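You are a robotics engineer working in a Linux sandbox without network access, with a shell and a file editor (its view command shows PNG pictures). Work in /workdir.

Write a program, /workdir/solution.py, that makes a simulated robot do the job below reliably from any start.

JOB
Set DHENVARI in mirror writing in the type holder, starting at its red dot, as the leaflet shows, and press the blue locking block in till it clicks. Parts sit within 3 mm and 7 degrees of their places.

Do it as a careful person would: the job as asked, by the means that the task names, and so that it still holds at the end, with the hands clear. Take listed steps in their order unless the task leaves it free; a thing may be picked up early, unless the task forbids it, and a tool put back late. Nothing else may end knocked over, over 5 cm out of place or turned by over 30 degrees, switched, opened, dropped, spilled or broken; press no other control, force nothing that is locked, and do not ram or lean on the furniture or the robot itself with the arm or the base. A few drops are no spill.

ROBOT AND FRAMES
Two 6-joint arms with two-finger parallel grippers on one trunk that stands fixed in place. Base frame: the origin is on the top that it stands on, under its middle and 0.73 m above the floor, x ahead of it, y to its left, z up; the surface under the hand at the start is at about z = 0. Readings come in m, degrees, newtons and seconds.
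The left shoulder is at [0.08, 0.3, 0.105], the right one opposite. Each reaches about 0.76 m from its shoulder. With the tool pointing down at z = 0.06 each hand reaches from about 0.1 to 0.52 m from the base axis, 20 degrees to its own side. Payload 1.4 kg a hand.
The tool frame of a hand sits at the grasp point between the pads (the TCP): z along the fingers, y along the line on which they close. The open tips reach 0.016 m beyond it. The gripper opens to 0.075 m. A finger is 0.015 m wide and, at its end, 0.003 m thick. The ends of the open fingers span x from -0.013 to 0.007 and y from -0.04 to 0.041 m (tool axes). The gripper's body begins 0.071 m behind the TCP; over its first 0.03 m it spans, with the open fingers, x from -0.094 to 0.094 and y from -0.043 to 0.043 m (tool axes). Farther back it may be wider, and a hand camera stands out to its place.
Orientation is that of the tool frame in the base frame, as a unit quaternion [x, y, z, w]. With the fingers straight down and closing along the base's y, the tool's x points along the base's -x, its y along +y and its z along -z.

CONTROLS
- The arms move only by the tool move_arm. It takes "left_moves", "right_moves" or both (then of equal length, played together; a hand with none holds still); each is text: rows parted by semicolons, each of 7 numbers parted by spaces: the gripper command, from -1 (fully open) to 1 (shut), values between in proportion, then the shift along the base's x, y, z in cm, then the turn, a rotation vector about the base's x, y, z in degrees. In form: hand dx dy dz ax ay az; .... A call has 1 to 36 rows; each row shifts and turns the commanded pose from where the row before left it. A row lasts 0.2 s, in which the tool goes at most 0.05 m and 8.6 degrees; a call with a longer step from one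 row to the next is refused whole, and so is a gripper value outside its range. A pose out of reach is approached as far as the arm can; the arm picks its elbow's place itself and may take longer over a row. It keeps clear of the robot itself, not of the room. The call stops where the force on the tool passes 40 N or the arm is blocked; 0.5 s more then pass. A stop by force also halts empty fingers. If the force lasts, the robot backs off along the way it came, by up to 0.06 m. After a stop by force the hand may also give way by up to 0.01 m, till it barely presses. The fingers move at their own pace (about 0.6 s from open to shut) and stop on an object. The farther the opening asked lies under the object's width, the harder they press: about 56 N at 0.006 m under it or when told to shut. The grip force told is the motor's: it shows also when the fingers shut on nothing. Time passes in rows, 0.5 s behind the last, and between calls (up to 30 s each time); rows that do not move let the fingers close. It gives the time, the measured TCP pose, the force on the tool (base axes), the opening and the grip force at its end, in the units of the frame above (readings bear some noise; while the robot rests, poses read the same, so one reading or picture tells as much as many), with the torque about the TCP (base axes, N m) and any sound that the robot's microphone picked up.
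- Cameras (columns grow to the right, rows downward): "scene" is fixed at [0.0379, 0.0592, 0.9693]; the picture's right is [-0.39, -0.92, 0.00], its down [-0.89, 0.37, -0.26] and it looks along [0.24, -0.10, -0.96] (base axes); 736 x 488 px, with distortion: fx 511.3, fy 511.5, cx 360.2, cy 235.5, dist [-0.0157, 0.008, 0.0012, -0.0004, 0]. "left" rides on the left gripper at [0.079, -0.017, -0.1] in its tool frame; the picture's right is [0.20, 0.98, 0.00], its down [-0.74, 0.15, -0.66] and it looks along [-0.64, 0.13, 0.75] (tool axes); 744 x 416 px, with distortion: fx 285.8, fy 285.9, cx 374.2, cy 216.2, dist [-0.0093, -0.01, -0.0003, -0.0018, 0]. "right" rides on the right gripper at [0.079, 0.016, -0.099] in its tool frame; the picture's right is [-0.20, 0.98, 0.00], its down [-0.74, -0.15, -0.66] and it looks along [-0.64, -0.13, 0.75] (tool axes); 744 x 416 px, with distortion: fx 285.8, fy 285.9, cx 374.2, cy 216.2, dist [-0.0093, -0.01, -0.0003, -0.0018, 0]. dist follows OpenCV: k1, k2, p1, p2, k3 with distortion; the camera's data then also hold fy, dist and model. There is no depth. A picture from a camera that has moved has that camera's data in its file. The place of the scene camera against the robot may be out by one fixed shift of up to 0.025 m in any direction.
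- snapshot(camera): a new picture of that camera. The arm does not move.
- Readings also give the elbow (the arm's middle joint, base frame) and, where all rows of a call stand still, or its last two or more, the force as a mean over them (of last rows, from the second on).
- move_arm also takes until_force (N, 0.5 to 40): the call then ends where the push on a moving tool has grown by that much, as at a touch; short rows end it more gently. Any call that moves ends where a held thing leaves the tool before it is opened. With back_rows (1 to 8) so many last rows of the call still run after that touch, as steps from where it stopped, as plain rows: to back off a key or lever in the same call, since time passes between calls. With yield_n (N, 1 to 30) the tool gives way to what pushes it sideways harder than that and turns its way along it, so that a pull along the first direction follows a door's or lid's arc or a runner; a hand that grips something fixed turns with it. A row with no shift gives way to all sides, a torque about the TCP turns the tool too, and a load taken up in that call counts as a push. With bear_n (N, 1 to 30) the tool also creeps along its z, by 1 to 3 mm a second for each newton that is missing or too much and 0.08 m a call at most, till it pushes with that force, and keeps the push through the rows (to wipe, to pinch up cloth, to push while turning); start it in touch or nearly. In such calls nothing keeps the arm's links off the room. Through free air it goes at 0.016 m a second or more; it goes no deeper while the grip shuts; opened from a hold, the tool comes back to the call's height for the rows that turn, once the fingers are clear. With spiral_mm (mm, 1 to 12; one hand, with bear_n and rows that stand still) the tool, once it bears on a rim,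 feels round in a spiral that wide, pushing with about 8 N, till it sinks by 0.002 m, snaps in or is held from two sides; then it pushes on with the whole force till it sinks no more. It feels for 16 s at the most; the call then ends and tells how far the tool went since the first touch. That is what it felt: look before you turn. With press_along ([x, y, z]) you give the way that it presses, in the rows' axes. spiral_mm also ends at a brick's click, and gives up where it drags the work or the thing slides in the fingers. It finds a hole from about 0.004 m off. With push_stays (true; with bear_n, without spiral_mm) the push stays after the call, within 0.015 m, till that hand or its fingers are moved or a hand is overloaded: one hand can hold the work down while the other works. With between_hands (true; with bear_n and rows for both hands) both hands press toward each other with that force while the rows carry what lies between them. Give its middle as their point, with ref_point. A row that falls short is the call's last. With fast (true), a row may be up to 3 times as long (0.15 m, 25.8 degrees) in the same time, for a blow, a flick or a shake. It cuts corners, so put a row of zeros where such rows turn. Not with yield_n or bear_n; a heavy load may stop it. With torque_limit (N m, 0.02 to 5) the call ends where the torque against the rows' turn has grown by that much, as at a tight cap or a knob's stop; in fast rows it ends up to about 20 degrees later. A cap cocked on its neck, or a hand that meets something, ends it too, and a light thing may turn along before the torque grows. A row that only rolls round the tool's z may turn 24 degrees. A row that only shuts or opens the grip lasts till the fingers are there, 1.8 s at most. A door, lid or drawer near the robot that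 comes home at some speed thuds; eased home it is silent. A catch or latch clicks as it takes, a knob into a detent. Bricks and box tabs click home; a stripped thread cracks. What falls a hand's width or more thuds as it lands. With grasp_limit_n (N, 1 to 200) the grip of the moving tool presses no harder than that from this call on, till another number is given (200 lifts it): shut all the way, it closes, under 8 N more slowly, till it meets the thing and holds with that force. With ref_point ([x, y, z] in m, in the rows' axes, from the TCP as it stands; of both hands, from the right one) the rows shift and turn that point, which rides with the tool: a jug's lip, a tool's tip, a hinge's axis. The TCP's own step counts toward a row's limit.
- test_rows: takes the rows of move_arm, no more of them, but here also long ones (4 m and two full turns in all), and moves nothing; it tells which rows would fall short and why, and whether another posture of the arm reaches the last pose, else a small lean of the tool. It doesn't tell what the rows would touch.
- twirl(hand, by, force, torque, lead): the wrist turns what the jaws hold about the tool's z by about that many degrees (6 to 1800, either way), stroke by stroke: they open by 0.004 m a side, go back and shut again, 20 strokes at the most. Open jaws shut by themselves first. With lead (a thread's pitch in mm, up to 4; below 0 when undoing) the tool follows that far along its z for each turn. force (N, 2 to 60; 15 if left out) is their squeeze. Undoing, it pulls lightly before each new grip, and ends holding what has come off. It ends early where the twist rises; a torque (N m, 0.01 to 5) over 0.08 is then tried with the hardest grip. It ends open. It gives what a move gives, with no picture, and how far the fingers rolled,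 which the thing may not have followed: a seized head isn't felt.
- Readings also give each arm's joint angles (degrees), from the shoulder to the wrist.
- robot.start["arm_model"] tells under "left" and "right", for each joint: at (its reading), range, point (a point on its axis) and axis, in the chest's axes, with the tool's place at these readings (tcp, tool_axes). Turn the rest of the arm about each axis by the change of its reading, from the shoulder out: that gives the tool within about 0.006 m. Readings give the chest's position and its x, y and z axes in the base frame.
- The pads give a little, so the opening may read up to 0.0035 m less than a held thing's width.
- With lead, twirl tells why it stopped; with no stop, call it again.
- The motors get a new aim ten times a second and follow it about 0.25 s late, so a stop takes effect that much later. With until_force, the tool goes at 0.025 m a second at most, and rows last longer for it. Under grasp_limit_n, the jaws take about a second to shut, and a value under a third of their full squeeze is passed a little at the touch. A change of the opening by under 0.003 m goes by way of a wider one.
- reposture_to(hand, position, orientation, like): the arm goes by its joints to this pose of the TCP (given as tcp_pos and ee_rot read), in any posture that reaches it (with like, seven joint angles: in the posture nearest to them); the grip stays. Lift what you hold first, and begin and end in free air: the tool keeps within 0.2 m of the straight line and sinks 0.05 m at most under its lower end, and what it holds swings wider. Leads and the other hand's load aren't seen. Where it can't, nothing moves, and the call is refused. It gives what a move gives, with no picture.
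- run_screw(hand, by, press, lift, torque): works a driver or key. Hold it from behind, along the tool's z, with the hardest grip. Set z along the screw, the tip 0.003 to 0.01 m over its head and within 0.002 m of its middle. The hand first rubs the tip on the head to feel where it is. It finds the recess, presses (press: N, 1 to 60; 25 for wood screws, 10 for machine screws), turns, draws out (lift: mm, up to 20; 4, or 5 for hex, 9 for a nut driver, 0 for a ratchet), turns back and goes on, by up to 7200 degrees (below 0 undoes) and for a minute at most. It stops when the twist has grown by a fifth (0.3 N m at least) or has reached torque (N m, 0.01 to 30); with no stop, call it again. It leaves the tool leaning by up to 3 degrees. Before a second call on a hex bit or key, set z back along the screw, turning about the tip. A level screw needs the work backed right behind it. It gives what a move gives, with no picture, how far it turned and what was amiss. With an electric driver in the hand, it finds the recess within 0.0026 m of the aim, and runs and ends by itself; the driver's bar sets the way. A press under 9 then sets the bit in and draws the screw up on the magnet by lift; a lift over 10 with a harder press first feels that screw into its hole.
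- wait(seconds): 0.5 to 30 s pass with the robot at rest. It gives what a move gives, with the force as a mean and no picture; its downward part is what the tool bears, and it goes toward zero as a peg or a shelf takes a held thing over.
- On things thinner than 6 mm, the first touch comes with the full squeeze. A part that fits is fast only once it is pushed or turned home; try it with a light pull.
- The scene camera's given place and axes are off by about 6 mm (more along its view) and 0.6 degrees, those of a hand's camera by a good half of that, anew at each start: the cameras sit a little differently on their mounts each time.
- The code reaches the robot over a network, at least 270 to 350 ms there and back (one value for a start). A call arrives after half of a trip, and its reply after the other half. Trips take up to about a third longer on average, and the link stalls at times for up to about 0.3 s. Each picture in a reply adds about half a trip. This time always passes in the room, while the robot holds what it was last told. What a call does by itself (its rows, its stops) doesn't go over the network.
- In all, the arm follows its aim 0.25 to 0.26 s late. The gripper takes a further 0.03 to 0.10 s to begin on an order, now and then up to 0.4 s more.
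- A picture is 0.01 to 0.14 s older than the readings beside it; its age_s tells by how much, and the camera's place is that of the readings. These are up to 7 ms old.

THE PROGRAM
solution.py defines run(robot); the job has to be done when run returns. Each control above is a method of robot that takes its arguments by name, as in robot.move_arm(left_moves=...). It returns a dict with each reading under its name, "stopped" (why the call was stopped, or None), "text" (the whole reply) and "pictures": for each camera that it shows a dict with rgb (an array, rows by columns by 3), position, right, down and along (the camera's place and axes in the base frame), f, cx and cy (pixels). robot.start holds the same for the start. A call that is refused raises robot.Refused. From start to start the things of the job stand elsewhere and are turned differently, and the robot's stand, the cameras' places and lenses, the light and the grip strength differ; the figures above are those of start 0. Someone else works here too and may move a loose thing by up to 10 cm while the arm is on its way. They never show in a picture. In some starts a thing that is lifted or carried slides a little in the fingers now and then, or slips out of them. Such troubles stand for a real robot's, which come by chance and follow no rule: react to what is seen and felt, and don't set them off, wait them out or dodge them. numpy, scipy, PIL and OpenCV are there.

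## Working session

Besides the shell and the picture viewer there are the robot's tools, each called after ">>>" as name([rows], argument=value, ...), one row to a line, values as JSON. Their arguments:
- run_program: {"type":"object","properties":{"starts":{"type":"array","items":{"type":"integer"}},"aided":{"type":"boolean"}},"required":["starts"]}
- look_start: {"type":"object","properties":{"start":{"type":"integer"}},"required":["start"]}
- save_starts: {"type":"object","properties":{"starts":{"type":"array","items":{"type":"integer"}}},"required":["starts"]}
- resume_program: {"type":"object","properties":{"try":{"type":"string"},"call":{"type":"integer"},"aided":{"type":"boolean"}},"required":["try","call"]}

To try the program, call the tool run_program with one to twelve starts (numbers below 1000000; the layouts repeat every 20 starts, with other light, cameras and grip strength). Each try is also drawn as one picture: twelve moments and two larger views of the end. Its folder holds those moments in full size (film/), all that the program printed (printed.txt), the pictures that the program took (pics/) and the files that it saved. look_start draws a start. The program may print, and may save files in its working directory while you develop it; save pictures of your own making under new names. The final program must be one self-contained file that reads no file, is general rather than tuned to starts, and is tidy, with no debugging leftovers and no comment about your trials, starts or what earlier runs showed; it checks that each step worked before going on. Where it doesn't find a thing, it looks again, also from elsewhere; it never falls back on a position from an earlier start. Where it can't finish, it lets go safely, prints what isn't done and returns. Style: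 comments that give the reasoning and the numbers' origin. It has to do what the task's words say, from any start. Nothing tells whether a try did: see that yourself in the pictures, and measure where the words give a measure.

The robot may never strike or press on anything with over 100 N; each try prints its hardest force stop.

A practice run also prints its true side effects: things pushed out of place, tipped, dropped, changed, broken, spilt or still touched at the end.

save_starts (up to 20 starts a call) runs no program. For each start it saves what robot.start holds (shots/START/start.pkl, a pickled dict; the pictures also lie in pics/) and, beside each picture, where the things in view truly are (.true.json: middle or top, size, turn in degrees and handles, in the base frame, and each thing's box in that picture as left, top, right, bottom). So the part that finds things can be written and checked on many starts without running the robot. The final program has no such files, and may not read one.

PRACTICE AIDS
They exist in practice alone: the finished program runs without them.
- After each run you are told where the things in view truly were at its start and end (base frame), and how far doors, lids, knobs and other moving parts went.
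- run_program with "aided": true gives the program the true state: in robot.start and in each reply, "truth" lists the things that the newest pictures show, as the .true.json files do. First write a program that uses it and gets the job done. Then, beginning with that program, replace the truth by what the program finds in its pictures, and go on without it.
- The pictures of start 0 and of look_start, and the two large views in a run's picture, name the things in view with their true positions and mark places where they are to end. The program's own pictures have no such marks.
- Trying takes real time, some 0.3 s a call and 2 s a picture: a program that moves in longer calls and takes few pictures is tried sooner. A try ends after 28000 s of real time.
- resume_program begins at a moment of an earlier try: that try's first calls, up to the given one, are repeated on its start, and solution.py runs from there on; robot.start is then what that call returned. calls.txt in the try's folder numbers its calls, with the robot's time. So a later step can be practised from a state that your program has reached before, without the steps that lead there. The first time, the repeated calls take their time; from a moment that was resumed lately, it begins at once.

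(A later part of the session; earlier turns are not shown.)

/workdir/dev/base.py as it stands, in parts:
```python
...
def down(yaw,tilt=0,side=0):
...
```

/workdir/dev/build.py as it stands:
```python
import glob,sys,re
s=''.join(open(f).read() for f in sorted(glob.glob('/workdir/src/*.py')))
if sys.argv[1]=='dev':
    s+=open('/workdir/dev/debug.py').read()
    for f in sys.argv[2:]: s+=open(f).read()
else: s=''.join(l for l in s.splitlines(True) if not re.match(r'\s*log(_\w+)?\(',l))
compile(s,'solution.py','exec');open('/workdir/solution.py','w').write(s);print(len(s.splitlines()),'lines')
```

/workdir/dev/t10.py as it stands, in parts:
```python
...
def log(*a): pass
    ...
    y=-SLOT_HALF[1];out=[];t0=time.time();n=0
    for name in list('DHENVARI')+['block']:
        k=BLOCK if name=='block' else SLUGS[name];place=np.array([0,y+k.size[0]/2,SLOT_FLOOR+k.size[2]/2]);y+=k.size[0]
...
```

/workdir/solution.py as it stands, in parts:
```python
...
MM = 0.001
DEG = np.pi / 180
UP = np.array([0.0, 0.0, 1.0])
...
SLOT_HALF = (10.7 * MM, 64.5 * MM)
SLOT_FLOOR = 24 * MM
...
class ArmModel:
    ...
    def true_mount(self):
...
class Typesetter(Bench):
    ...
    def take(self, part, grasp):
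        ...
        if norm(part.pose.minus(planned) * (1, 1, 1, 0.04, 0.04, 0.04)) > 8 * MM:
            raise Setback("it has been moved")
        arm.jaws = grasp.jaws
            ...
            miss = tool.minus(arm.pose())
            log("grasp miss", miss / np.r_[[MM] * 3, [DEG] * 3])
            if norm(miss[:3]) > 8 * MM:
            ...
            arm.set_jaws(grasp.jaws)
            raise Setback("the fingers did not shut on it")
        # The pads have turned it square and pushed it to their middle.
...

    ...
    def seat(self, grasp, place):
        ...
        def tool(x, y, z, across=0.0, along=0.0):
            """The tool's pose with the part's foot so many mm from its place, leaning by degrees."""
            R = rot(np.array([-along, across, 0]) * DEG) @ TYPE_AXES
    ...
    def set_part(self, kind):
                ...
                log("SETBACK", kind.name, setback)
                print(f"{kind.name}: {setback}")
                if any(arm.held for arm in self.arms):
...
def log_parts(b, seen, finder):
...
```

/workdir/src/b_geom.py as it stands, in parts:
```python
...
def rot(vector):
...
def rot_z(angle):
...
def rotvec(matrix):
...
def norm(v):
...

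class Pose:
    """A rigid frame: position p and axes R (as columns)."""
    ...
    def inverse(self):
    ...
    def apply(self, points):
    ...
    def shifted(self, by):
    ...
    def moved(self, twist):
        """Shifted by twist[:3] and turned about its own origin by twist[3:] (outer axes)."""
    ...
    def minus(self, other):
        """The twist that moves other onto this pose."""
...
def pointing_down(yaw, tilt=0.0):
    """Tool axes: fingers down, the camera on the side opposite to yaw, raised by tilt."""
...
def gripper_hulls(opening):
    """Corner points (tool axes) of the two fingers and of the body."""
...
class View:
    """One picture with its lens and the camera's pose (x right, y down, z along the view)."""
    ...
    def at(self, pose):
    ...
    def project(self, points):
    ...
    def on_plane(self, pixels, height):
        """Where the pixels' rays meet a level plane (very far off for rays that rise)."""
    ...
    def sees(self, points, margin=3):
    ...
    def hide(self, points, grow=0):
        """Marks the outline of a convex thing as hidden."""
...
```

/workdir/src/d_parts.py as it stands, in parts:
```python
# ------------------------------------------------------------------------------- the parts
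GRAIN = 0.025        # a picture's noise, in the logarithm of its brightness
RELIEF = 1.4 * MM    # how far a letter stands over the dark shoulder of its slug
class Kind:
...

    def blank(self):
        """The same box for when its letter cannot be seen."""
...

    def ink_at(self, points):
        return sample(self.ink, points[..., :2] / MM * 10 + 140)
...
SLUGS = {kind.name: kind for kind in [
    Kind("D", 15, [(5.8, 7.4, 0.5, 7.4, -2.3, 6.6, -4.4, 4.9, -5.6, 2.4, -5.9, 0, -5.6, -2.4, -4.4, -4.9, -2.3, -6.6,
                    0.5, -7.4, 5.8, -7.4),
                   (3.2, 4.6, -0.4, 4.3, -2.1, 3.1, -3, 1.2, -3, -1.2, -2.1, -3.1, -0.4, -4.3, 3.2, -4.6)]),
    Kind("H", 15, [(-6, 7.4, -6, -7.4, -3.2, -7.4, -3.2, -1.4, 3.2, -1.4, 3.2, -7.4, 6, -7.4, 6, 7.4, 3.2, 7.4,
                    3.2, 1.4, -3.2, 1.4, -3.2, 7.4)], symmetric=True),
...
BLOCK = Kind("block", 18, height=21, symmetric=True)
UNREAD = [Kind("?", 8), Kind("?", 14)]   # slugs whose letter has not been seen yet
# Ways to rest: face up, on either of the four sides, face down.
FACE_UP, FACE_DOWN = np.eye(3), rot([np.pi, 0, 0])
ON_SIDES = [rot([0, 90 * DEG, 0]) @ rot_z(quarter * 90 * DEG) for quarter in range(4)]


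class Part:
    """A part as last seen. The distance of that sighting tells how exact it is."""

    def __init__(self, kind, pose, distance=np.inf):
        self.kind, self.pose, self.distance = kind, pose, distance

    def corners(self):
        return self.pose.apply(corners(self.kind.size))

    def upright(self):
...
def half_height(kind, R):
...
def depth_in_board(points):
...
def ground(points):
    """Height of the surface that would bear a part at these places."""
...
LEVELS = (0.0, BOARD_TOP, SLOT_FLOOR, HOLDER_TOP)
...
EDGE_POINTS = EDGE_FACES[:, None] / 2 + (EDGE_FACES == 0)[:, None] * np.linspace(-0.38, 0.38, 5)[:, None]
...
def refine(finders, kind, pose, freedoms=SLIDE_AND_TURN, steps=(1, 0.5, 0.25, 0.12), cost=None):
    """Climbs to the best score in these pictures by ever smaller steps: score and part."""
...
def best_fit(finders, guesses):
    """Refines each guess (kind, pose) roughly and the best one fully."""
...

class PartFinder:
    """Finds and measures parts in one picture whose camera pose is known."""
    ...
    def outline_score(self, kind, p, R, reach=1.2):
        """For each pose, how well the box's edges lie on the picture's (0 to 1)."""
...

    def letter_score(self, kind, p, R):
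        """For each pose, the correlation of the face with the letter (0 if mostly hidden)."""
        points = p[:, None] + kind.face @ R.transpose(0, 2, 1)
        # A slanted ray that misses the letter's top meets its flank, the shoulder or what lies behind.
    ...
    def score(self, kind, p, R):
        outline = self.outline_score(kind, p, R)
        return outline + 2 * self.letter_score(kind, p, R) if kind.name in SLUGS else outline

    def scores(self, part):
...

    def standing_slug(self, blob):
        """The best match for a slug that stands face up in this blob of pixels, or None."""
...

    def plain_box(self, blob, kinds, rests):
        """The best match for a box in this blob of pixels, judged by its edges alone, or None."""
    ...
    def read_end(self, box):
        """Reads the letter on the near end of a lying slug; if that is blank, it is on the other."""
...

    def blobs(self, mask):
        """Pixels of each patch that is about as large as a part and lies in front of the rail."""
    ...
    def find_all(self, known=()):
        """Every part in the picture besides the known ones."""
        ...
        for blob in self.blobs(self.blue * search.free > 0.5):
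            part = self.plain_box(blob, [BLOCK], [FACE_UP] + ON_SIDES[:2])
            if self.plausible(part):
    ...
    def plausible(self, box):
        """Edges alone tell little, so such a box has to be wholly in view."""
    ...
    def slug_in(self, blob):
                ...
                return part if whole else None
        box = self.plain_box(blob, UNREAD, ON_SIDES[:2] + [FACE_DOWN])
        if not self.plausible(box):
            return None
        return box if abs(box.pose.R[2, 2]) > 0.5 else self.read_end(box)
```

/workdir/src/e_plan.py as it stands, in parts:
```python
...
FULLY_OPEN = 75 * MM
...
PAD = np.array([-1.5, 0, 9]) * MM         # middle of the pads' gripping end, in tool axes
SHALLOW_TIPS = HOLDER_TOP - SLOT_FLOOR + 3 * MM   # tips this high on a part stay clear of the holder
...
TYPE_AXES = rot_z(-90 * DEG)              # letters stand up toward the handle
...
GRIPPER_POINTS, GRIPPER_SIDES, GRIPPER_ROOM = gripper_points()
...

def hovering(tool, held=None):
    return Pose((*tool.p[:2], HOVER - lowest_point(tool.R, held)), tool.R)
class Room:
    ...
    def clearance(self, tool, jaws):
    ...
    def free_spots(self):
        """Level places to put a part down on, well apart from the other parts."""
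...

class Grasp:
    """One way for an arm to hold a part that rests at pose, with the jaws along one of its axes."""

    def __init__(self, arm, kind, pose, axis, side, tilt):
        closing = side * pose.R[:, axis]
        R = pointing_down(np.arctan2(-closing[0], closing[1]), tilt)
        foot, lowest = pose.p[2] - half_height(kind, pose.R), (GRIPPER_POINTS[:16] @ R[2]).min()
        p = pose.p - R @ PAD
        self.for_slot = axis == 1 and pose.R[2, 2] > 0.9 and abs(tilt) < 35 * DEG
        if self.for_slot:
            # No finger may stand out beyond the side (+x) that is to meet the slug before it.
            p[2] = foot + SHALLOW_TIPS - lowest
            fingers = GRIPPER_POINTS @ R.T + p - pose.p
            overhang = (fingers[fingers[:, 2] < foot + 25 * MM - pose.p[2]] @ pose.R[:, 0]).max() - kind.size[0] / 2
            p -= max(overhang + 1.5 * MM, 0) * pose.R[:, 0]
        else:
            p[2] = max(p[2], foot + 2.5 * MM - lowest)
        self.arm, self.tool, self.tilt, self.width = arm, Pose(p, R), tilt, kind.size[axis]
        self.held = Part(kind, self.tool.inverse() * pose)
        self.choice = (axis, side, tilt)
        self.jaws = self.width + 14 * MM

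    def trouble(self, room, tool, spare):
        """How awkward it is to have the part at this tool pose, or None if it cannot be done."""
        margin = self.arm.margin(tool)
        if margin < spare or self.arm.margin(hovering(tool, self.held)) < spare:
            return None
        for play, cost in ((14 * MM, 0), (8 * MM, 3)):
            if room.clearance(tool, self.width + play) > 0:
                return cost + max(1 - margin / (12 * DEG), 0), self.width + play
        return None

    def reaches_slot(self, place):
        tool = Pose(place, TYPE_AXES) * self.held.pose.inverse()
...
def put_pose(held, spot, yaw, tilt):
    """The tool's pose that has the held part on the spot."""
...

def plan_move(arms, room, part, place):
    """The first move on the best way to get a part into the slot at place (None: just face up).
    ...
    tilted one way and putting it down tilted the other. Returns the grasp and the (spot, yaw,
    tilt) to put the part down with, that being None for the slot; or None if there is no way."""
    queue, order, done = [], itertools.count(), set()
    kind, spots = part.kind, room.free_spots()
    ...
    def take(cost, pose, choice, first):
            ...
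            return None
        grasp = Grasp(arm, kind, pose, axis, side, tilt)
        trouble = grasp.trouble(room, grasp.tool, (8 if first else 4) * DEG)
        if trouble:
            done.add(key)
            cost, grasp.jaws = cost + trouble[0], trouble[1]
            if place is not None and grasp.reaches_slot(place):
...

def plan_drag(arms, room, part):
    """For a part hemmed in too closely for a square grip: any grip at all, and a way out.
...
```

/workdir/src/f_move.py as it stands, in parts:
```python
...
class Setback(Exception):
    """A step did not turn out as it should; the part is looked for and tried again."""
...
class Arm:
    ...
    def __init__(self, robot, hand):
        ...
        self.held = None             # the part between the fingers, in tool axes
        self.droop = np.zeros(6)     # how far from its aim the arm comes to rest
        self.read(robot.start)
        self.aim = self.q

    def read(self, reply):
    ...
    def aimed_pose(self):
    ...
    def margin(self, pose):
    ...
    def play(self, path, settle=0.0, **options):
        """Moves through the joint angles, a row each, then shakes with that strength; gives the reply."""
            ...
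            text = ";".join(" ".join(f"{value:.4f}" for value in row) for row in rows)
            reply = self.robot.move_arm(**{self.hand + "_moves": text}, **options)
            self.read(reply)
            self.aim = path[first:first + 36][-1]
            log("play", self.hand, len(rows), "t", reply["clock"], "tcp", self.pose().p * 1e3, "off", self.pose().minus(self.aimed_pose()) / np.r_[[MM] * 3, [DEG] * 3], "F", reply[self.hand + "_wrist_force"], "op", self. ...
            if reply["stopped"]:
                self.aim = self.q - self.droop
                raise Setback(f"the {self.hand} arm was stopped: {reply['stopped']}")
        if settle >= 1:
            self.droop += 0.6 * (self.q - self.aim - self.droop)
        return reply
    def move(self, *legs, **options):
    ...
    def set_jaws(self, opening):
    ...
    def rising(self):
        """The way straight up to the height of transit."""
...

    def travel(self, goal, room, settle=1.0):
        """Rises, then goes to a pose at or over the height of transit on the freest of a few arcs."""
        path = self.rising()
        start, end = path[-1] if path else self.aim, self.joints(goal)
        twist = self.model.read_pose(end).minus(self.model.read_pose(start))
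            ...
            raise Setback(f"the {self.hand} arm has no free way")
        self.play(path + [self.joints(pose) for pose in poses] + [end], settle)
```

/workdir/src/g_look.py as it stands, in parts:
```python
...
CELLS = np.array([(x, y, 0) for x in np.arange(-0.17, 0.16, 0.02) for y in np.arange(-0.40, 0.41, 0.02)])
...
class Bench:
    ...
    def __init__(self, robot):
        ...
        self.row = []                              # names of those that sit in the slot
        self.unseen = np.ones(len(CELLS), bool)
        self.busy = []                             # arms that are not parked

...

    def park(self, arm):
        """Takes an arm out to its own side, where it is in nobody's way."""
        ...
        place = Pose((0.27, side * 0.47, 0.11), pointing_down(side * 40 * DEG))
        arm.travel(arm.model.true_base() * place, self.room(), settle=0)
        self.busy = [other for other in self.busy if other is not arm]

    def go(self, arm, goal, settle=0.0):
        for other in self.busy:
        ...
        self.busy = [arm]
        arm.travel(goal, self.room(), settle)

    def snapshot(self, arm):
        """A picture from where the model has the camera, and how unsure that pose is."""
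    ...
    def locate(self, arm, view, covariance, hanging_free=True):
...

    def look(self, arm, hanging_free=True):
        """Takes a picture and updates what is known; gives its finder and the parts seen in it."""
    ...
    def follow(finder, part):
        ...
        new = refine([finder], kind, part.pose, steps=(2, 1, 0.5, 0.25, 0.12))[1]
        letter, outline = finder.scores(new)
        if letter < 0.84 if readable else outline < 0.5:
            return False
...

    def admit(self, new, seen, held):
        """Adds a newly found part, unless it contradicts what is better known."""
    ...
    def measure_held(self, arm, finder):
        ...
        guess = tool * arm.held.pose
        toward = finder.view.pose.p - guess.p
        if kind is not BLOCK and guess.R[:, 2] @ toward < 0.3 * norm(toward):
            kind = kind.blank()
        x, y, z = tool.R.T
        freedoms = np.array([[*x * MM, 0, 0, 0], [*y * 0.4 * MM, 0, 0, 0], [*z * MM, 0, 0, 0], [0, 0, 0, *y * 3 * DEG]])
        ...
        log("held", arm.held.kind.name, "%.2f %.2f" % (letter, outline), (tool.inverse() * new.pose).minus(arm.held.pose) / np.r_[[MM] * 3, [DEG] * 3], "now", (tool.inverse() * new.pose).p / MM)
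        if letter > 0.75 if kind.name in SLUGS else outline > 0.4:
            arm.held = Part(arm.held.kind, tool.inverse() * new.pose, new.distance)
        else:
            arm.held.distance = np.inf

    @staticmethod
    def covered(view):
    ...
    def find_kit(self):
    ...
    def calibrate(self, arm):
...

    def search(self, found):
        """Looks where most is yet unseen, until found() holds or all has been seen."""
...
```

```bash
cd /workdir; python - <<'E'
p='src/d_parts.py';s=open(p).read()
a=s.index('    def blank(self):');b=s.index('    def ink_at')
s=s[:a]+s[b:]
s=s.replace('''    def __init__(self, kind, pose, distance=np.inf):
        self.kind, self.pose, self.distance = kind, pose, distance
''','''    def __init__(self, kind, pose, distance=np.inf):
        self.kind, self.pose, self.distance = kind, pose, distance
        # One picture tells a letter that stands face up; all else takes a look from several sides.
        self.sure = kind.name in SLUGS and self.upright()
''')
a=s.index('class PartFinder:')
s=s[:a]+'''def plain_box(finders, pixel, kinds, rests):
    """The best box near this pixel of the first picture, judged by its edges alone, or None."""
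    span = np.arange(-len(finders), len(finders) + 1) * 3 * MM
    shifts = np.array([(x, y, 0) for x in span for y in span])
    guesses = []
    for level, kind, rest in itertools.product(LEVELS, kinds, rests):
        centres = finders[0].view.on_plane(pixel, level + half_height(kind, rest)) + shifts
        if (ground(centres) == level).any():
            R = np.repeat([rot_z(step * 15 * DEG) @ rest for step in range(12)], len(shifts), 0)
            p = np.tile(centres, (12, 1))
            scores = sum(finder.outline_score(kind, p, R, reach=2.5) for finder in finders)
            guesses += [(scores[i], kind, Pose(p[i], R[i])) for i in np.argsort(-scores)[:3]]
    guesses = [guess[1:] for guess in sorted(guesses, key=lambda guess: -guess[0])[:6 * len(finders)]]
    return best_fit(finders, guesses) if guesses else None


def read_ends(finders, box):
    """Reads the letter on one end of a slug's box; if none shows, it is on the end seen least."""
    ends = sorted((Part(box.kind, box.pose * Pose(R=turn), box.distance) for turn in (FACE_UP, FACE_DOWN)),
                  key=lambda end: max(finder.facing(end.pose) for finder in finders))
    guesses = []
    for end, kind, quarter in itertools.product(ends, SLUGS.values(), range(4)):
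        R = end.pose.R @ rot_z(quarter * 90 * DEG)
        rise = half_height(kind, R) - half_height(box.kind, box.pose.R)
        alike = abs(kind.size[0] - box.kind.size[0]) < 3 * MM and abs(rise) < 3.5 * MM
        if alike and any(finder.facing(end.pose) > READABLE for finder in finders):
            guesses.append((kind, Pose(box.pose.p + rise * UP, R)))
    if guesses:
        part = best_fit(finders, guesses)
        if max(finder.scores(part)[0] for finder in finders) > 0.8:
            return part
    return ends[0]


'''+s[a:]
a=s.index('    def plain_box(self');b=s.index('    def blobs(self')
s=s[:a]+s[b:]
s=s.replace('''    def letter_score(self, kind, p, R):
        """For each pose, the correlation of the face with the letter (0 if mostly hidden)."""
''','''    def facing(self, pose):
        """The cosine of the angle under which a part's face is seen."""
        toward = self.view.pose.p - pose.p
        return pose.R[:, 2] @ toward / norm(toward)

    def letter_score(self, kind, p, R):
        """For each pose, the correlation of the face with the letter (0 if mostly hidden)."""
        if kind.name not in SLUGS or self.facing(Pose(p[0], R[0])) < READABLE:
            return np.zeros(len(p))
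''')
s=s.replace('''        outline = self.outline_score(kind, p, R)
        return outline + 2 * self.letter_score(kind, p, R) if kind.name in SLUGS else outline
''','''        # An I fits a stroke of most other letters too, so its match counts for less.
        return self.outline_score(kind, p, R) + (1.7 if kind.name == "I" else 2) * self.letter_score(kind, p, R)
''')
s=s.replace('''    def standing_slug(self''','''    def shows(self, part):
        """Whether the picture bears out a part that is expected there."""
        letter, outline = self.scores(part)
        if part.kind.name in SLUGS and self.facing(part.pose) > READABLE + 0.15:
            return letter > 0.8 or (letter > 0.65 and outline > 0.55)
        return outline > 0.45

    def standing_slug(self''')
s=s.replace("part = self.plain_box(blob, [BLOCK], [FACE_UP] + ON_SIDES[:2])","part = plain_box([self], blob.mean(0), [BLOCK], RESTS)")
s=s.replace('''        box = self.plain_box(blob, UNREAD, ON_SIDES[:2] + [FACE_DOWN])
        if not self.plausible(box):
            return None
        return box if abs(box.pose.R[2, 2]) > 0.5 else self.read_end(box)
''','''        box = plain_box([self], blob.mean(0), UNREAD, RESTS)
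        return box if self.plausible(box) else None
''')
s=s.replace('''# Ways to rest: face up, on either of the four sides, face down.
FACE_UP, FACE_DOWN = np.eye(3), rot([np.pi, 0, 0])
ON_SIDES = [rot([0, 90 * DEG, 0]) @ rot_z(quarter * 90 * DEG) for quarter in range(4)]
''','''FACE_UP, FACE_DOWN = np.eye(3), rot([np.pi, 0, 0])
RESTS = [FACE_UP, rot([0, 90 * DEG, 0]), rot([90 * DEG, 0, 0])]   # the ways for a plain box to rest
''')
s=s.replace("GRAIN = 0.025 ","READABLE = 0.3       # seen flatter than this cosine, a face is under 10 pixels high\nGRAIN = 0.025 ")
open(p,'w').write(s)

p='src/e_plan.py';s=open(p).read()
a=s.index('class Grasp:');b=s.index('    def trouble(self')
s=s[:a]+'''class Grasp:
    """One way for an arm to hold a part."""

    def __init__(self, arm, part, tool, tilt):
        self.arm, self.tool, self.tilt = arm, tool, tilt
        self.held = Part(part.kind, tool.inverse() * part.pose)
        self.axis = np.argmax(np.abs(self.held.pose.R[1]))   # the part's axis that the jaws close along
        self.width = part.kind.size[self.axis]
        self.span = np.ptp(self.held.corners()[:, 1])        # more than the width if the grasp is skew
        self.jaws = self.span + 14 * MM
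        self.for_slot = self.axis == 1 and part.upright() and abs(tilt) < 35 * DEG

    @classmethod
    def square(cls, arm, part, axis, side, tilt):
        """The grasp with the jaws along one of the part's level axes."""
        kind, pose = part.kind, part.pose
        closing = side * pose.R[:, axis]
        R = pointing_down(np.arctan2(-closing[0], closing[1]), tilt)
        foot, p = pose.p[2] - half_height(kind, pose.R), pose.p - R @ PAD
        p[2] = max(p[2], foot + 2.5 * MM - lowest_fingertip(R))
        if cls(arm, part, Pose(p, R), tilt).for_slot:
            # No finger may stand out beyond the side (+x) that is to meet the slug before it.
            p[2] = foot + SHALLOW_TIPS - lowest_fingertip(R)
            fingers = GRIPPER_POINTS @ R.T + p - pose.p
            fingers = fingers[fingers[:, 2] < foot + 25 * MM - pose.p[2]]
            p -= max((fingers @ pose.R[:, 0]).max() - kind.size[0] / 2 + 1.5 * MM, 0) * pose.R[:, 0]
        return cls(arm, part, Pose(p, R), tilt)

    def style(self):
        """What tells this grasp from the others of the same part."""
        return (self.arm.hand, self.held.kind.name, *np.round(self.held.pose.R.ravel(), 1))

'''+s[b:]
s=s.replace('''def hovering(tool, held=None):''','''def lowest_fingertip(R):
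    return (GRIPPER_POINTS[GRIPPER_POINTS[:, 2] > 0] @ R[2]).min()


def hovering(tool, held=None):''')
s=s.replace("def plan_move(arms, room, part, place):","def plan_move(arms, room, part, place, failed):")
s=s.replace('''    tilt) to put the part down with, that being None for the slot; or None if there is no way."""''','''    tilt) to put the part down with, that being None for the slot; or None if there is no way.
    Grasps count as the more awkward the more often their style is listed in failed."""''')
s=s.replace('''        grasp = Grasp(arm, kind, pose, axis, side, tilt)
''','''        grasp = Grasp.square(arm, Part(kind, pose), axis, side, tilt)
''')
s=s.replace("cost, grasp.jaws = cost + trouble[0], trouble[1]","cost, grasp.jaws = cost + trouble[0] + 4 * failed.count(grasp.style()) ** 2, trouble[1]")
a=s.index('def plan_drag')
s=s[:a]+'''def plan_aside(room, grasp, near):
    """The nearest free place for a held part, the same way up as it was taken: (spot, yaw, tilt), or None."""
    for spot in sorted(room.free_spots(), key=lambda spot: norm(spot - near) + norm(spot[:2] - (-0.05, 0)) / 2):
        goals = [(spot, step * 30 * DEG, grasp.tilt) for step in range(12)]
        troubles = [grasp.trouble(room, put_pose(grasp.held, *goal), 8 * DEG) or (np.inf,) for goal in goals]
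        if min(troubles)[0] < 1:
            return goals[troubles.index(min(troubles))]
    return None


def plan_rescue(arms, room, part, failed):
    """Gets a part out of the way or out of a tight corner with any grasp at all, even a skew one."""
    points = part.corners()
    tips = max(points[:, 2].max() - 10 * MM, points[:, 2].min() + 2.5 * MM)
    flattest = part.pose.R[:, np.argmin(np.abs(part.pose.R[2]))]
    options = []
    for arm, step, tilt, aside in itertools.product(arms, range(36), (0, -14, 14, -27, 27, -38), (0, -4, 4)):
        R = pointing_down(np.arctan2(flattest[1], flattest[0]) + step * 10 * DEG, tilt * DEG)
        tool = Pose(part.pose.p - R @ PAD + np.cross(R[:, 1], UP) * aside * MM, R)
        tool.p[2] = tips - lowest_fingertip(R)
        grasp = Grasp(arm, part, tool, tilt * DEG)
        skew = np.arccos(min(abs(grasp.held.pose.R[1, grasp.axis]), 1)) / DEG
        if min(arm.margin(tool), arm.margin(hovering(tool, grasp.held))) > 4 * DEG:
            grasp.jaws = grasp.span + 7 * MM
            free = min(room.clearance(tool, grasp.jaws) / MM, 2)
            if free > -2:
                cost = skew / 25 + abs(aside) / 5 + abs(tilt) / 100 + failed.count(grasp.style()) - free
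                options.append((cost, grasp))
    for _, grasp in sorted(options, key=lambda option: option[0])[:10]:
        goal = plan_aside(room, grasp, part.pose.p)
        if goal:
            return grasp, goal
    return None
'''
s=s.replace("room.clearance(tool, self.width + play) > 0","room.clearance(tool, self.span + play) > 0").replace("0), self.width + play","0), self.span + play")
open(p,'w').write(s)

p='src/f_move.py';s=open(p).read()
s=s.replace('''        self.droop = np.zeros(6)     # how far from its aim the arm comes to rest
''','''        self.droop = np.zeros(6)     # how far from its aim the arm comes to rest
        self.aim_unsure = False      # after a stop, it is not known how far the rows got
''')
s=s.replace('''            reply = self.robot.move_arm(**{self.hand + "_moves": text}, **options)
''','''            try:
                reply = self.robot.move_arm(**{self.hand + "_moves": text}, **options)
            except self.robot.Refused as refusal:
                raise Setback(f"a move was refused: {refusal}") from refusal
''')
s=s.replace('''                self.aim = self.q - self.droop
                raise Setback(f"the {self.hand} arm was stopped: {reply['stopped']}")
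        if settle >= 1:
''','''                self.aim, self.aim_unsure = self.q - self.droop, True
                raise Setback(f"the {self.hand} arm was stopped: {reply['stopped']}")
            if self.held and self.opening < self.held.kind.size.min() - 3.5 * MM:
                raise Setback("it has slipped out of the fingers")
        if settle >= 1 and self.aim_unsure:
            self.aim, self.aim_unsure = self.q - self.droop, False
        elif settle >= 1:
''')
s=s.replace('''        path = self.rising()
        start, end''','''        if self.aim_unsure:
            self.play(self.rising() or [self.aim], settle=1)
        path = self.rising()
        start, end''')
s=s.replace("def travel(self, goal, room, settle=1.0):","def travel(self, goal, room):").replace("for pose in poses] + [end], settle)","for pose in poses] + [end])")
open(p,'w').write(s)

p='src/g_look.py';s=open(p).read()
s=s.replace("        self.unseen = np.ones(len(CELLS), bool)\n","        self.unseen = np.ones(len(CELLS))          # how much each cell is still worth a look\n        self.outlooks = []                         # poses to search from, with the cells they cover\n        self.random = np.random.default_rng(0)\n")
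s=s.replace("self.room(), settle=0)","self.room())").replace("def go(self, arm, goal, settle=0.0):","def go(self, arm, goal):").replace("self.room(), settle)","self.room())")
s=s.replace('''    def park(self, arm):''','''    def forget(self, part):
        """Drops a part from the list. It is sought within 0.1 m first, as far as things get moved."""
        self.parts = [other for other in self.parts if other is not part]
        self.unseen = 1 + 50 * np.exp(-(norm(CELLS[:, :2] - part.pose.p[:2]) / 0.08) ** 2)

    def park(self, arm):''')
a=s.index('    def look(self');b=s.index('    def admit(self')
s=s[:a]+'''    def look(self, arm, hanging_free=True, discover=True):
        """Takes a picture and updates what is known; gives its finder and the parts seen in it."""
        view, covariance = self.snapshot(arm)
        self.locate(arm, view, covariance, hanging_free)
        finder = PartFinder(view)
        if arm.held:
            self.measure_held(arm, finder)
            view.hide(arm.pose().apply(arm.held.corners()), 5)
        seen = [part for part in self.parts if self.follow(finder, part)]
        if discover:
            for new in finder.find_all(seen):
                if self.admit(new, seen, arm.held):
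                    seen.append(new)
            self.unseen[self.covered(view)] = 0
        log_parts(self, seen, finder)
        return finder, seen

    @staticmethod
    def follow(finder, part):
        """Checks that a part is where it was, and measures it anew if this picture is better."""
        view = finder.view
        if norm(view.pose.p - part.pose.p) > 0.27 or view.sees(part.pose.apply(EDGE_POINTS * part.kind.size)).mean() < 0.45:
            return False
        new = refine([finder], part.kind, part.pose, steps=(2, 1, 0.5, 0.25, 0.12))[1]
        if not finder.shows(new):
            return False
        if new.distance < part.distance + 0.02 or norm(new.pose.p - part.pose.p) > 3 * MM:
            part.pose, part.distance = new.pose, new.distance
        return True

'''+s[b:]
s=s.replace('''        toward = finder.view.pose.p - guess.p
        if kind is not BLOCK and guess.R[:, 2] @ toward < 0.3 * norm(toward):
            kind = kind.blank()
''','')
s=s.replace('''        letter, outline = finder.scores(new)
        log("held", arm.held.kind.name, "%.2f %.2f" % (letter, outline),''','''        log("held", arm.held.kind.name, "%.2f %.2f" % finder.scores(new),''')
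s=s.replace('''        if letter > 0.75 if kind.name in SLUGS else outline > 0.4:
            arm.held = Part(arm.held.kind, tool.inverse() * new.pose, new.distance)
        else:
            arm.held.distance = np.inf
''','''        if finder.shows(new):
            arm.held = Part(kind, tool.inverse() * new.pose, new.distance)
        else:
            arm.held.distance = np.inf
''')
a=s.index('    def search(self')
s=s[:a]+'''    def choose_outlooks(self):
        """A grid of poses over the board, shifted and turned at random so that no two searches are alike."""
        room, self.outlooks = self.room(), []
        shift, turn = self.random.uniform(-0.025, 0.025, 3) * (1, 1, 0), self.random.uniform(-25, 25)
        for arm in self.arms:
            view = View(self.robot.start["pictures"][arm.hand]).at(arm.model.true_mount())
            for hull in gripper_hulls(FULLY_OPEN):
                view.hide(hull, 6)
            for x, y, yaw in itertools.product(np.arange(-0.13, 0.15, 0.055), np.arange(-0.36, 0.37, 0.06),
                                               (0, 50, -50, 100, -100)):
                pose = Pose((x, y, 0.11) + shift, pointing_down((yaw + turn) * DEG))
                if arm.margin(pose) > 4 * DEG and room.clearance(pose, FULLY_OPEN) > 10 * MM:
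                    self.outlooks.append((arm, pose, self.covered(view.at(pose * view.pose))))

    def search(self, found=lambda: False):
        """Looks where most is yet unseen, until found() holds or all has been seen."""
        def worth(outlook):
            arm, pose, cells = outlook
            way = norm(pose.minus(places[arm.hand]) * (1, 1, 1, 0.15, 0.15, 0.15)) + 0.4 * (arm not in self.busy)
            return self.unseen[cells].sum() / (0.7 + way)

        if not found():
            self.choose_outlooks()
        while not found():
            places = {arm.hand: arm.pose() for arm in self.arms}
            arm, pose, cells = max(self.outlooks, key=worth)
            if self.unseen[cells].sum() < 4:
                return
            arm.jaws = FULLY_OPEN
            self.go(arm, pose)
            self.look(arm)
            self.unseen[cells] = 0

    def look_from(self, target, yaw):
        """A close, slanted picture of a place from about that side; its finder, or None."""
        arms = sorted(self.arms, key=lambda arm: arm not in self.busy)
        for (turn, tilt), arm in itertools.product(((0, -18), (25, -18), (-25, -18), (0, 0), (25, 0), (-25, 0)), arms):
            pose = self.viewpoint(arm, target, yaw + turn * DEG, tilt * DEG)
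            if pose:
                arm.jaws = FULLY_OPEN
                self.go(arm, pose)
                return self.look(arm, discover=False)[0]
        return None

    def examine(self, part):
        """Finds out from pictures from three sides what a part is and how it lies."""
        along = part.pose.R[:, 0 if abs(part.pose.R[2, 2]) > 0.5 else 2]
        finders = []
        for turn in (0, 180, 90, 270, 45, 225, 135, 315):
            if len(finders) < 3:
                finder = self.look_from(part.pose.p, np.arctan2(along[1], along[0]) + turn * DEG)
                finders += [finder] if finder and finder.view.sees(part.corners()).mean() > 0.7 else []
        kinds = [BLOCK] if part.kind is BLOCK else UNREAD
        box = finders and plain_box(finders, finders[0].view.project(part.pose.p), kinds, RESTS)
        log("examined", part.kind.name, part.pose.p / MM, box and (box.kind.size, box.pose.p / MM, box.pose.R[2], [round(finder.scores(box)[1], 2) for finder in finders]))
        if not box or np.median([finder.scores(box)[1] for finder in finders]) < 0.45:
            self.forget(part)
            raise Setback("what was taken for a part does not show from other sides")
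        if part.kind is not BLOCK:
            box = read_ends(finders, box)
        elif box.pose.R[2, 2] < 0.5 and depth_in_board(box.pose.p + 5 * MM * box.pose.R[:, 2]) > depth_in_board(box.pose.p):
            # Its two ends look alike; if it toppled off the board, its top points away from it.
            box.pose = box.pose * Pose(R=FACE_DOWN)
        log("read", box.kind.name, box.pose.R[:, 2], box.pose.R[2], [round(finder.scores(box)[0], 2) for finder in finders])
        box.sure = True
        self.parts = [other for other in self.parts if other is not part]
        self.admit(box, [], None)
'''
open(p,'w').write(s)
E
cat > src/h_job.py <<'E'


# ------------------------------------------------------------------------------- the job
WORD = "DHENVARI"
ORDER = [SLUGS[letter] for letter in WORD] + [BLOCK]
PAD_GIVE = 1 * MM   # by how much the opening reads less than the width of what is held


def place_of(kind):
    """The pose in which a part belongs: packed against the ones before it, from the red dot on."""
    taken = sum(other.size[0] for other in ORDER[:ORDER.index(kind)])
    return Pose((0, -SLOT_HALF[1] + taken + kind.size[0] / 2, SLOT_FLOOR + kind.size[2] / 2), TYPE_AXES)


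def in_place(part):
    """Whether a part sits within 2 mm and 5 degrees of its place (the job allows 3 and 7)."""
    place = place_of(part.kind)
    misses = [(part.pose * Pose(R=rot_z(turn * np.pi))).minus(place) for turn in range(1 + part.kind.symmetric)]
    return any(norm(miss[:3]) < 2 * MM and norm(miss[3:]) < 5 * DEG for miss in misses)


class Typesetter(Bench):
    def __init__(self, robot):
        super().__init__(robot)
        self.grasp = None      # the grasp last tried
        self.failed = []       # styles of the grasps that came to nothing
        self.clicked = False

    def take(self, part, grasp):
        """Goes down to a part, checking in pictures that it is still there, and grips it."""
        arm, self.grasp = grasp.arm, grasp
        part.pose = grasp.tool * grasp.held.pose   # for a symmetric part, the way round that was planned

        def tool_for_part(**options):
            if part not in self.look(arm, **options)[1]:
                if part in self.parts:
                    self.forget(part)
                raise Setback("it is no longer where it was")
            tool = part.pose * grasp.held.pose.inverse()
            if norm(tool.minus(grasp.tool) * (1, 1, 1, 0.04, 0.04, 0.04)) > 10 * MM:
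                raise Setback("it has been moved")
            return tool

        arm.jaws = grasp.jaws + 10 * MM
        self.go(arm, hovering(grasp.tool))
        tool = tool_for_part()
        if self.room(part).clearance(tool, grasp.jaws) < -2.5 * MM:
            raise Setback("something is in the fingers' way")
        arm.jaws = grasp.jaws
        arm.move((hovering(tool), 1), (tool.shifted(20 * MM * UP), 2), settle=1)
        arm.move((tool, 4), settle=0.8)
        for _ in range(3):
            miss = tool_for_part(hanging_free=False, discover=False).minus(arm.pose())
            log("grasp miss", miss / np.r_[[MM] * 3, [DEG] * 3])
            # Sideways the soft arm centres itself as the jaws shut; too deep is worse than too high.
            if (np.abs((miss[:3] * (1, 1, 0)) @ tool.R[:, :2]) < (1.5 * MM, 3 * MM)).all() and -2 * MM < miss[2] < 1.2 * MM:
                break
            arm.move((arm.aimed_pose().shifted(0.8 * miss[:3]), 1), settle=0.8)
        held = arm.pose().inverse() * part.pose
        arm.set_jaws(0)
        log("gripped", part.kind.name, grasp.width, arm.opening)
        if not grasp.width - 3 * MM < arm.opening + PAD_GIVE < grasp.span + 3 * MM:
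            arm.set_jaws(grasp.jaws)
            self.forget(part)
            raise Setback("the fingers did not shut on it")
        # The pads have turned it square and pushed it to their middle.
        closing = held.R[:, grasp.axis]
        arm.held = Part(part.kind, Pose(held.p * (1, 0, 1), levelling(closing, (0, np.sign(closing[1]), 0)) @ held.R))
        self.parts.remove(part)

    def let_go(self, arm, opening, part):
        """Opens the jaws on a part that is to rest so, and rises; tells whether a picture bears that out."""
        arm.held, part.sure = None, True
        self.parts.append(part)
        arm.set_jaws(opening)
        arm.play(arm.rising() or [arm.aim])
        return part in self.look(arm)[1]

    def put_down(self, goal):
        """Puts the held part on a free spot."""
        arm, spot = self.grasp.arm, goal[0]
        self.go(arm, hovering(put_pose(arm.held, *goal), arm.held))
        self.look(arm)
        tool = put_pose(arm.held, *goal)
        if any(norm((part.pose.p - spot)[:2]) < 35 * MM for part in self.parts) or self.room().clearance(tool, self.grasp.jaws) < -2.5 * MM:
            raise Setback("the place to put it down is not free")
        arm.move((hovering(tool, arm.held), 1), (tool.shifted(8 * MM * UP), 3), (tool.shifted(-2 * MM * UP), 2), settle=0.6)
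        # Let go, it drops onto the face that is nearest to level.
        kind, pose = arm.held.kind, arm.pose() * arm.held.pose
        up = max((sign * axis for axis in pose.R.T for sign in (-1, 1)), key=lambda axis: axis[2])
        R = levelling(up, UP) @ pose.R
        part = Part(kind, Pose((*pose.p[:2], spot[2] + half_height(kind, R)), R))
        if not self.let_go(arm, self.grasp.width + 14 * MM, part) or (kind.name == "?" and part.upright()):
            self.forget(part)

    def seat(self):
        """Sets the held part into the slot, which is only 1.4 mm wider, and slides it up to the row."""
        arm, kind = self.grasp.arm, self.grasp.held.kind
        foot = Pose(-kind.size[2] / 2 * UP)
        bottom = (place_of(kind) * foot).p

        def tool(x, y, z, across=0.0, along=0.0):
            """The tool's pose with the part's foot so many mm from its place, leaning by degrees."""
            R = rot(np.array([-along, across, 0]) * DEG) @ TYPE_AXES
            return Pose(bottom + np.array([x, y, z]) * MM, R) * foot.inverse() * arm.held.pose.inverse()

        def foot_now():
            log("    foot", kind.name, ((arm.pose() * arm.held.pose * foot).p - bottom) / MM, rotvec((arm.pose() * arm.held.pose).R @ TYPE_AXES.T) / DEG)
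            return ((arm.pose() * arm.held.pose * foot).p - bottom) / MM

        gap = 3 if kind is BLOCK else 6
        self.go(arm, hovering(tool(-2, gap, 0, 6), arm.held))
        self.look(arm)
        arm.move((hovering(tool(-2, gap, 0, 6), arm.held), 1), (tool(-2, gap, 17, 6), 3), settle=1)
        self.look(arm, discover=False)
        foot_now()
        if kind is BLOCK:
            arm.move((tool(-2, gap, 14, 6), 2), (tool(-2, -8, 12, 6), 4))
            foot_now()
            gap = -6
        # Leaning by 6 degrees, its low edge dips 2 mm into the slot while the high one lands on the rim.
        # The low edge then finds the far wall, and the high one drops in. The joints are soft, so
        # aiming 10 mm beyond a wall presses with a few newtons.
        arm.move((tool(-2, gap, 2, 6), 5))
        foot_now()
        arm.move((tool(10, gap, -2, 6), 6))
        foot_now()
        arm.move((tool(6, gap, -8, 3), 3), (tool(0, gap, -8, 0), 3))
        if kind is BLOCK:
            foot_now()
            for depth in (-16, -25, -35, -50):
                arm.move((tool(0, 0, depth), 4))
                foot_now()
        else:
            if foot_now()[2] > 5:
                raise Setback("it did not go into the slot")
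            # The foot leads, so that it pushes the slugs before it low down and tips none over.
            arm.move((tool(0, gap, 1, 0, 3), 2), (tool(0, -12, 0, 0, 3), 7))
            foot_now()
        arm.move((tool(0, -1, 0, 0, 1), 2), settle=0.4)
        foot_now()
        part = Part(kind, place_of(kind))
        if not self.let_go(arm, 32 * MM, part):
            self.forget(part)
            raise Setback("it does not show in its place")
        log("set", kind.name, part.pose.minus(place_of(kind)) / np.r_[[MM] * 3, [DEG] * 3])
        if not in_place(part):
            raise Setback("it has not come to sit in its place")
        self.row.append(kind.name)

    def find(self, kind):
        """The part of this kind, or else a slug that has not been read yet."""
        def candidate():
            unread = [part for part in self.parts if part.kind.name == "?" and kind is not BLOCK]
            return self.part(kind.name) or min(unread, key=lambda part: part.sure, default=None)

        for _ in range(3):
            self.search(candidate)
            if candidate():
                return candidate()
            self.unseen[:] = 1
        return None

    def empty_hand(self):
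        """After a setback: notes a part that was lost, or puts aside the one that is still held."""
        arm = self.grasp.arm
        if arm.opening < arm.held.kind.size.min() - 3.5 * MM:
            self.forget(Part(arm.held.kind, arm.pose()))
            arm.held = None
            return
        self.grasp.held = arm.held
        goal = plan_aside(self.room(), self.grasp, arm.pose().p)
        if goal is None:
            raise Setback("there is no place to put it down")
        self.put_down(goal)

    def step(self, kind):
        """Does the next thing toward setting this part; False if there is nothing left to try."""
        part = self.find(kind)
        if part is None:
            print(f"{kind.name}: not found")
            return False
        if not part.sure:
            self.examine(part)
            return True
        if part.kind is kind and kind is not BLOCK and in_place(part):
            self.row.append(kind.name)
            return True
        place = place_of(kind).p
        in_the_way = [other for other in self.parts if other is not part and other.kind.name not in self.row
                      and (np.abs(other.pose.p - place) < (0.035, 0.04, 1)).all()]
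        part = (in_the_way + [part])[0]
        room = self.room(part)
        plan = None if in_the_way else plan_move(self.arms, room, part, place if part.kind is kind else None, self.failed)
        plan = plan or plan_rescue(self.arms, room, part, self.failed)
        if plan is None:
            print(f"{kind.name}: no way to get hold of it")
            return False
        grasp, goal = plan
        log("PLAN", part.kind.name, grasp.arm.hand, grasp.axis, grasp.tilt / DEG, grasp.jaws, grasp.span, goal and (goal[0] / MM, round(goal[1] / DEG), round(goal[2] / DEG)))
        self.failed.append(grasp.style())
        self.take(part, grasp)
        if goal:
            self.put_down(goal)
        else:
            self.seat()
        self.failed.pop()
        return True

    def work(self):
        self.find_kit()
        for arm in list(self.busy):
            self.calibrate(arm)
        self.search()
        setbacks = 0
        while len(self.row) < len(ORDER) and setbacks < 8:
            kind = ORDER[len(self.row)]
            try:
                if self.grasp and self.grasp.arm.held:
                    self.empty_hand()
                if not self.step(kind):
                    break
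            except Setback as setback:
                setbacks += 1
                log("SETBACK", kind.name, setback)
                print(f"{kind.name}: {setback}")
        for arm in list(self.busy):
            self.park(arm)
        print("set:", "".join(self.row))


def run(robot):
    Typesetter(robot).work()
E
python - <<'E'
p='/workdir/src/b_geom.py';s=open(p).read()
s=s.replace('''class Pose:''','''def levelling(direction, goal):
    """The least rotation that turns one unit vector into another."""
    axis = np.cross(direction, goal)
    return rot(axis * np.arctan2(norm(axis), np.dot(direction, goal)) / max(norm(axis), 1e-9))


class Pose:''')
open(p,'w').write(s)
E
python dev/build.py dev; export OMP_NUM_THREADS=1 OPENBLAS_NUM_THREADS=1; python -m pyflakes solution.py 2>&1 | head; cat dev/t10.py; time python dev/t7.py | tail -32
```

```text
1714 lines
python3.13: No module named pyflakes
from lib import *
import json
def log(*a): pass
class R0:
    def __init__(s,st): s.start=st
def truth_parts(i):
    T={}
    for c in('scene','left','right'):
        for t in json.load(open(f'/workdir/shots/{i}/pics/000_{c}.true.json'))['things']: T[t['name']]=t
    b=T['type kit board']['centre'];org=np.array([b[0]-.04,b[1],0]);P={}
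    for n,t in T.items():
        if 'slug' in n or 'block' in n:
            k=BLOCK if 'block' in n else SLUGS[n[7].upper()];h=t['foot_top_z'][1]-t['foot_top_z'][0];c=np.array(t['centre'])-org
            if not t['tilt']: R=rot_z(t['yaw']*DEG)
            elif abs(h-.02)<.0011: R=rot_z(t['yaw']*DEG)@rot([np.pi/2,0,0])
            else: R=rot_z(t['yaw']*DEG+np.pi/2)@rot([np.pi/2,0,0])@rot_z(np.pi/2)
            if t['tilt'] and R[0,2]>0: R=rot_z(np.pi)@R
            c[2]=ground(c)+half_height(k,R);P[k.name]=Part(k,Pose(c,R))
    return org,P
if __name__=='__main__':
  for i in range(20):
    st=pickle.load(open(f'shots/{i}/start.pkl','rb'));org,P=truth_parts(i)
    arms=[Arm(R0(st),h) for h in HANDS]
    for a in arms: a.model.base=Pose(-org)
    y=-SLOT_HALF[1];out=[];t0=time.time();n=0
    for name in list('DHENVARI')+['block']:
        k=BLOCK if name=='block' else SLUGS[name];place=np.array([0,y+k.size[0]/2,SLOT_FLOOR+k.size[2]/2]);y+=k.size[0]
        if name not in P: continue
        s=name[0]+('' if P[name].upright() else '~')+':'
        for it in range(6):
            r=plan_move(arms,Room(Pose(-org),[p for m,p in P.items() if m!=name]),P[name],place)
            if r is None: s+='FAIL';break
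            g,goal=r;s+='%s%d%s'%(g.arm.hand[0],round(g.tilt/DEG),'n' if g.jaws<g.width+.01 else '');n+=1
            if goal is None: P[name]=Part(k,Pose(place,TYPE_AXES));break
            tilt=goal[2] if abs(goal[2]-g.tilt)<.1 else g.tilt-np.sign(g.tilt)*np.pi/2
            if tilt!=goal[2] and abs(tilt-goal[2])>.01: s+='^'
            P[name]=Part(k,put_pose(g.held,goal[0],goal[1],tilt)*g.held.pose);s+=','
        out.append(s)
    print(i,n,' '.join(out),'%.0fs'%(time.time()-t0))
lying ? [0.4  0.03 0.  ] [0.56 0.83 0.  ] [0.   0.72] 0.21 145.0
lying ? [ 0.19 -0.16  0.  ] [0.53 0.85 0.  ] [0.   0.69] 0.21 145.0
lying ? [ 1.11 -0.09  0.  ] [0.56 0.83 0.  ] [0.   0.74] 0.23 145.0
lying ? [-1.7 -0.8  0. ] [-0.13 -0.99  0.  ] [0.   0.69] 0.27 145.0
lying ? [-0.48  1.33  0.  ] [0.59 0.81 0.  ] [0.   0.75] 0.28 145.0
lying ? [ 0.15 -0.55  0.  ] [0.56 0.83 0.  ] [0.   0.75] 0.21 145.0
lying ? [-0.11  0.91  0.  ] [0.59 0.81 0.  ] [0.   0.67] 0.22 145.0
t/pic 0.4610217889149984 175 2
[[-0.86 -2.22  0.   -2.5   0.88  0.47  0.15]
 [-0.4  -1.1   0.   -1.15  0.93  0.56  0.18]
 [ 0.05 -0.17  0.    0.25  0.97  0.69  0.23]
 [ 0.54  0.99  0.    1.5   0.99  0.75  0.29]
 [ 2.2   3.18  0.    1.9   0.99  0.79  0.31]]
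[[-0.73 -1.8  -0.5  -1.5   1.    0.65  0.22]
 [ 4.09  1.49 -2.    2.9   0.    0.78  0.29]
 [ 0.27  0.72 -0.5  -0.25  1.    0.74  0.3 ]
 [ 0.31 -0.   -0.5   0.35  1.    0.77  0.2 ]
 [-0.01  0.43 -0.5   0.35  1.    0.79  0.24]
 [ 0.13  0.32 -0.5   1.6   1.    0.75  0.18]
 [-0.07  0.98 -0.5   0.4   1.    0.82  0.24]
 [-0.9  -1.14 -0.5   3.    1.    0.7   0.28]
 [ 0.39  0.71 -0.5  -1.35  1.    0.82  0.23]
 [ 0.31  0.35 -0.5  -1.35  1.    0.8   0.21]
 [ 0.71  3.29 -1.   -3.25  0.    0.71  0.29]]
real	0m57.028s
user	0m56.135s
sys	0m0.904s
```

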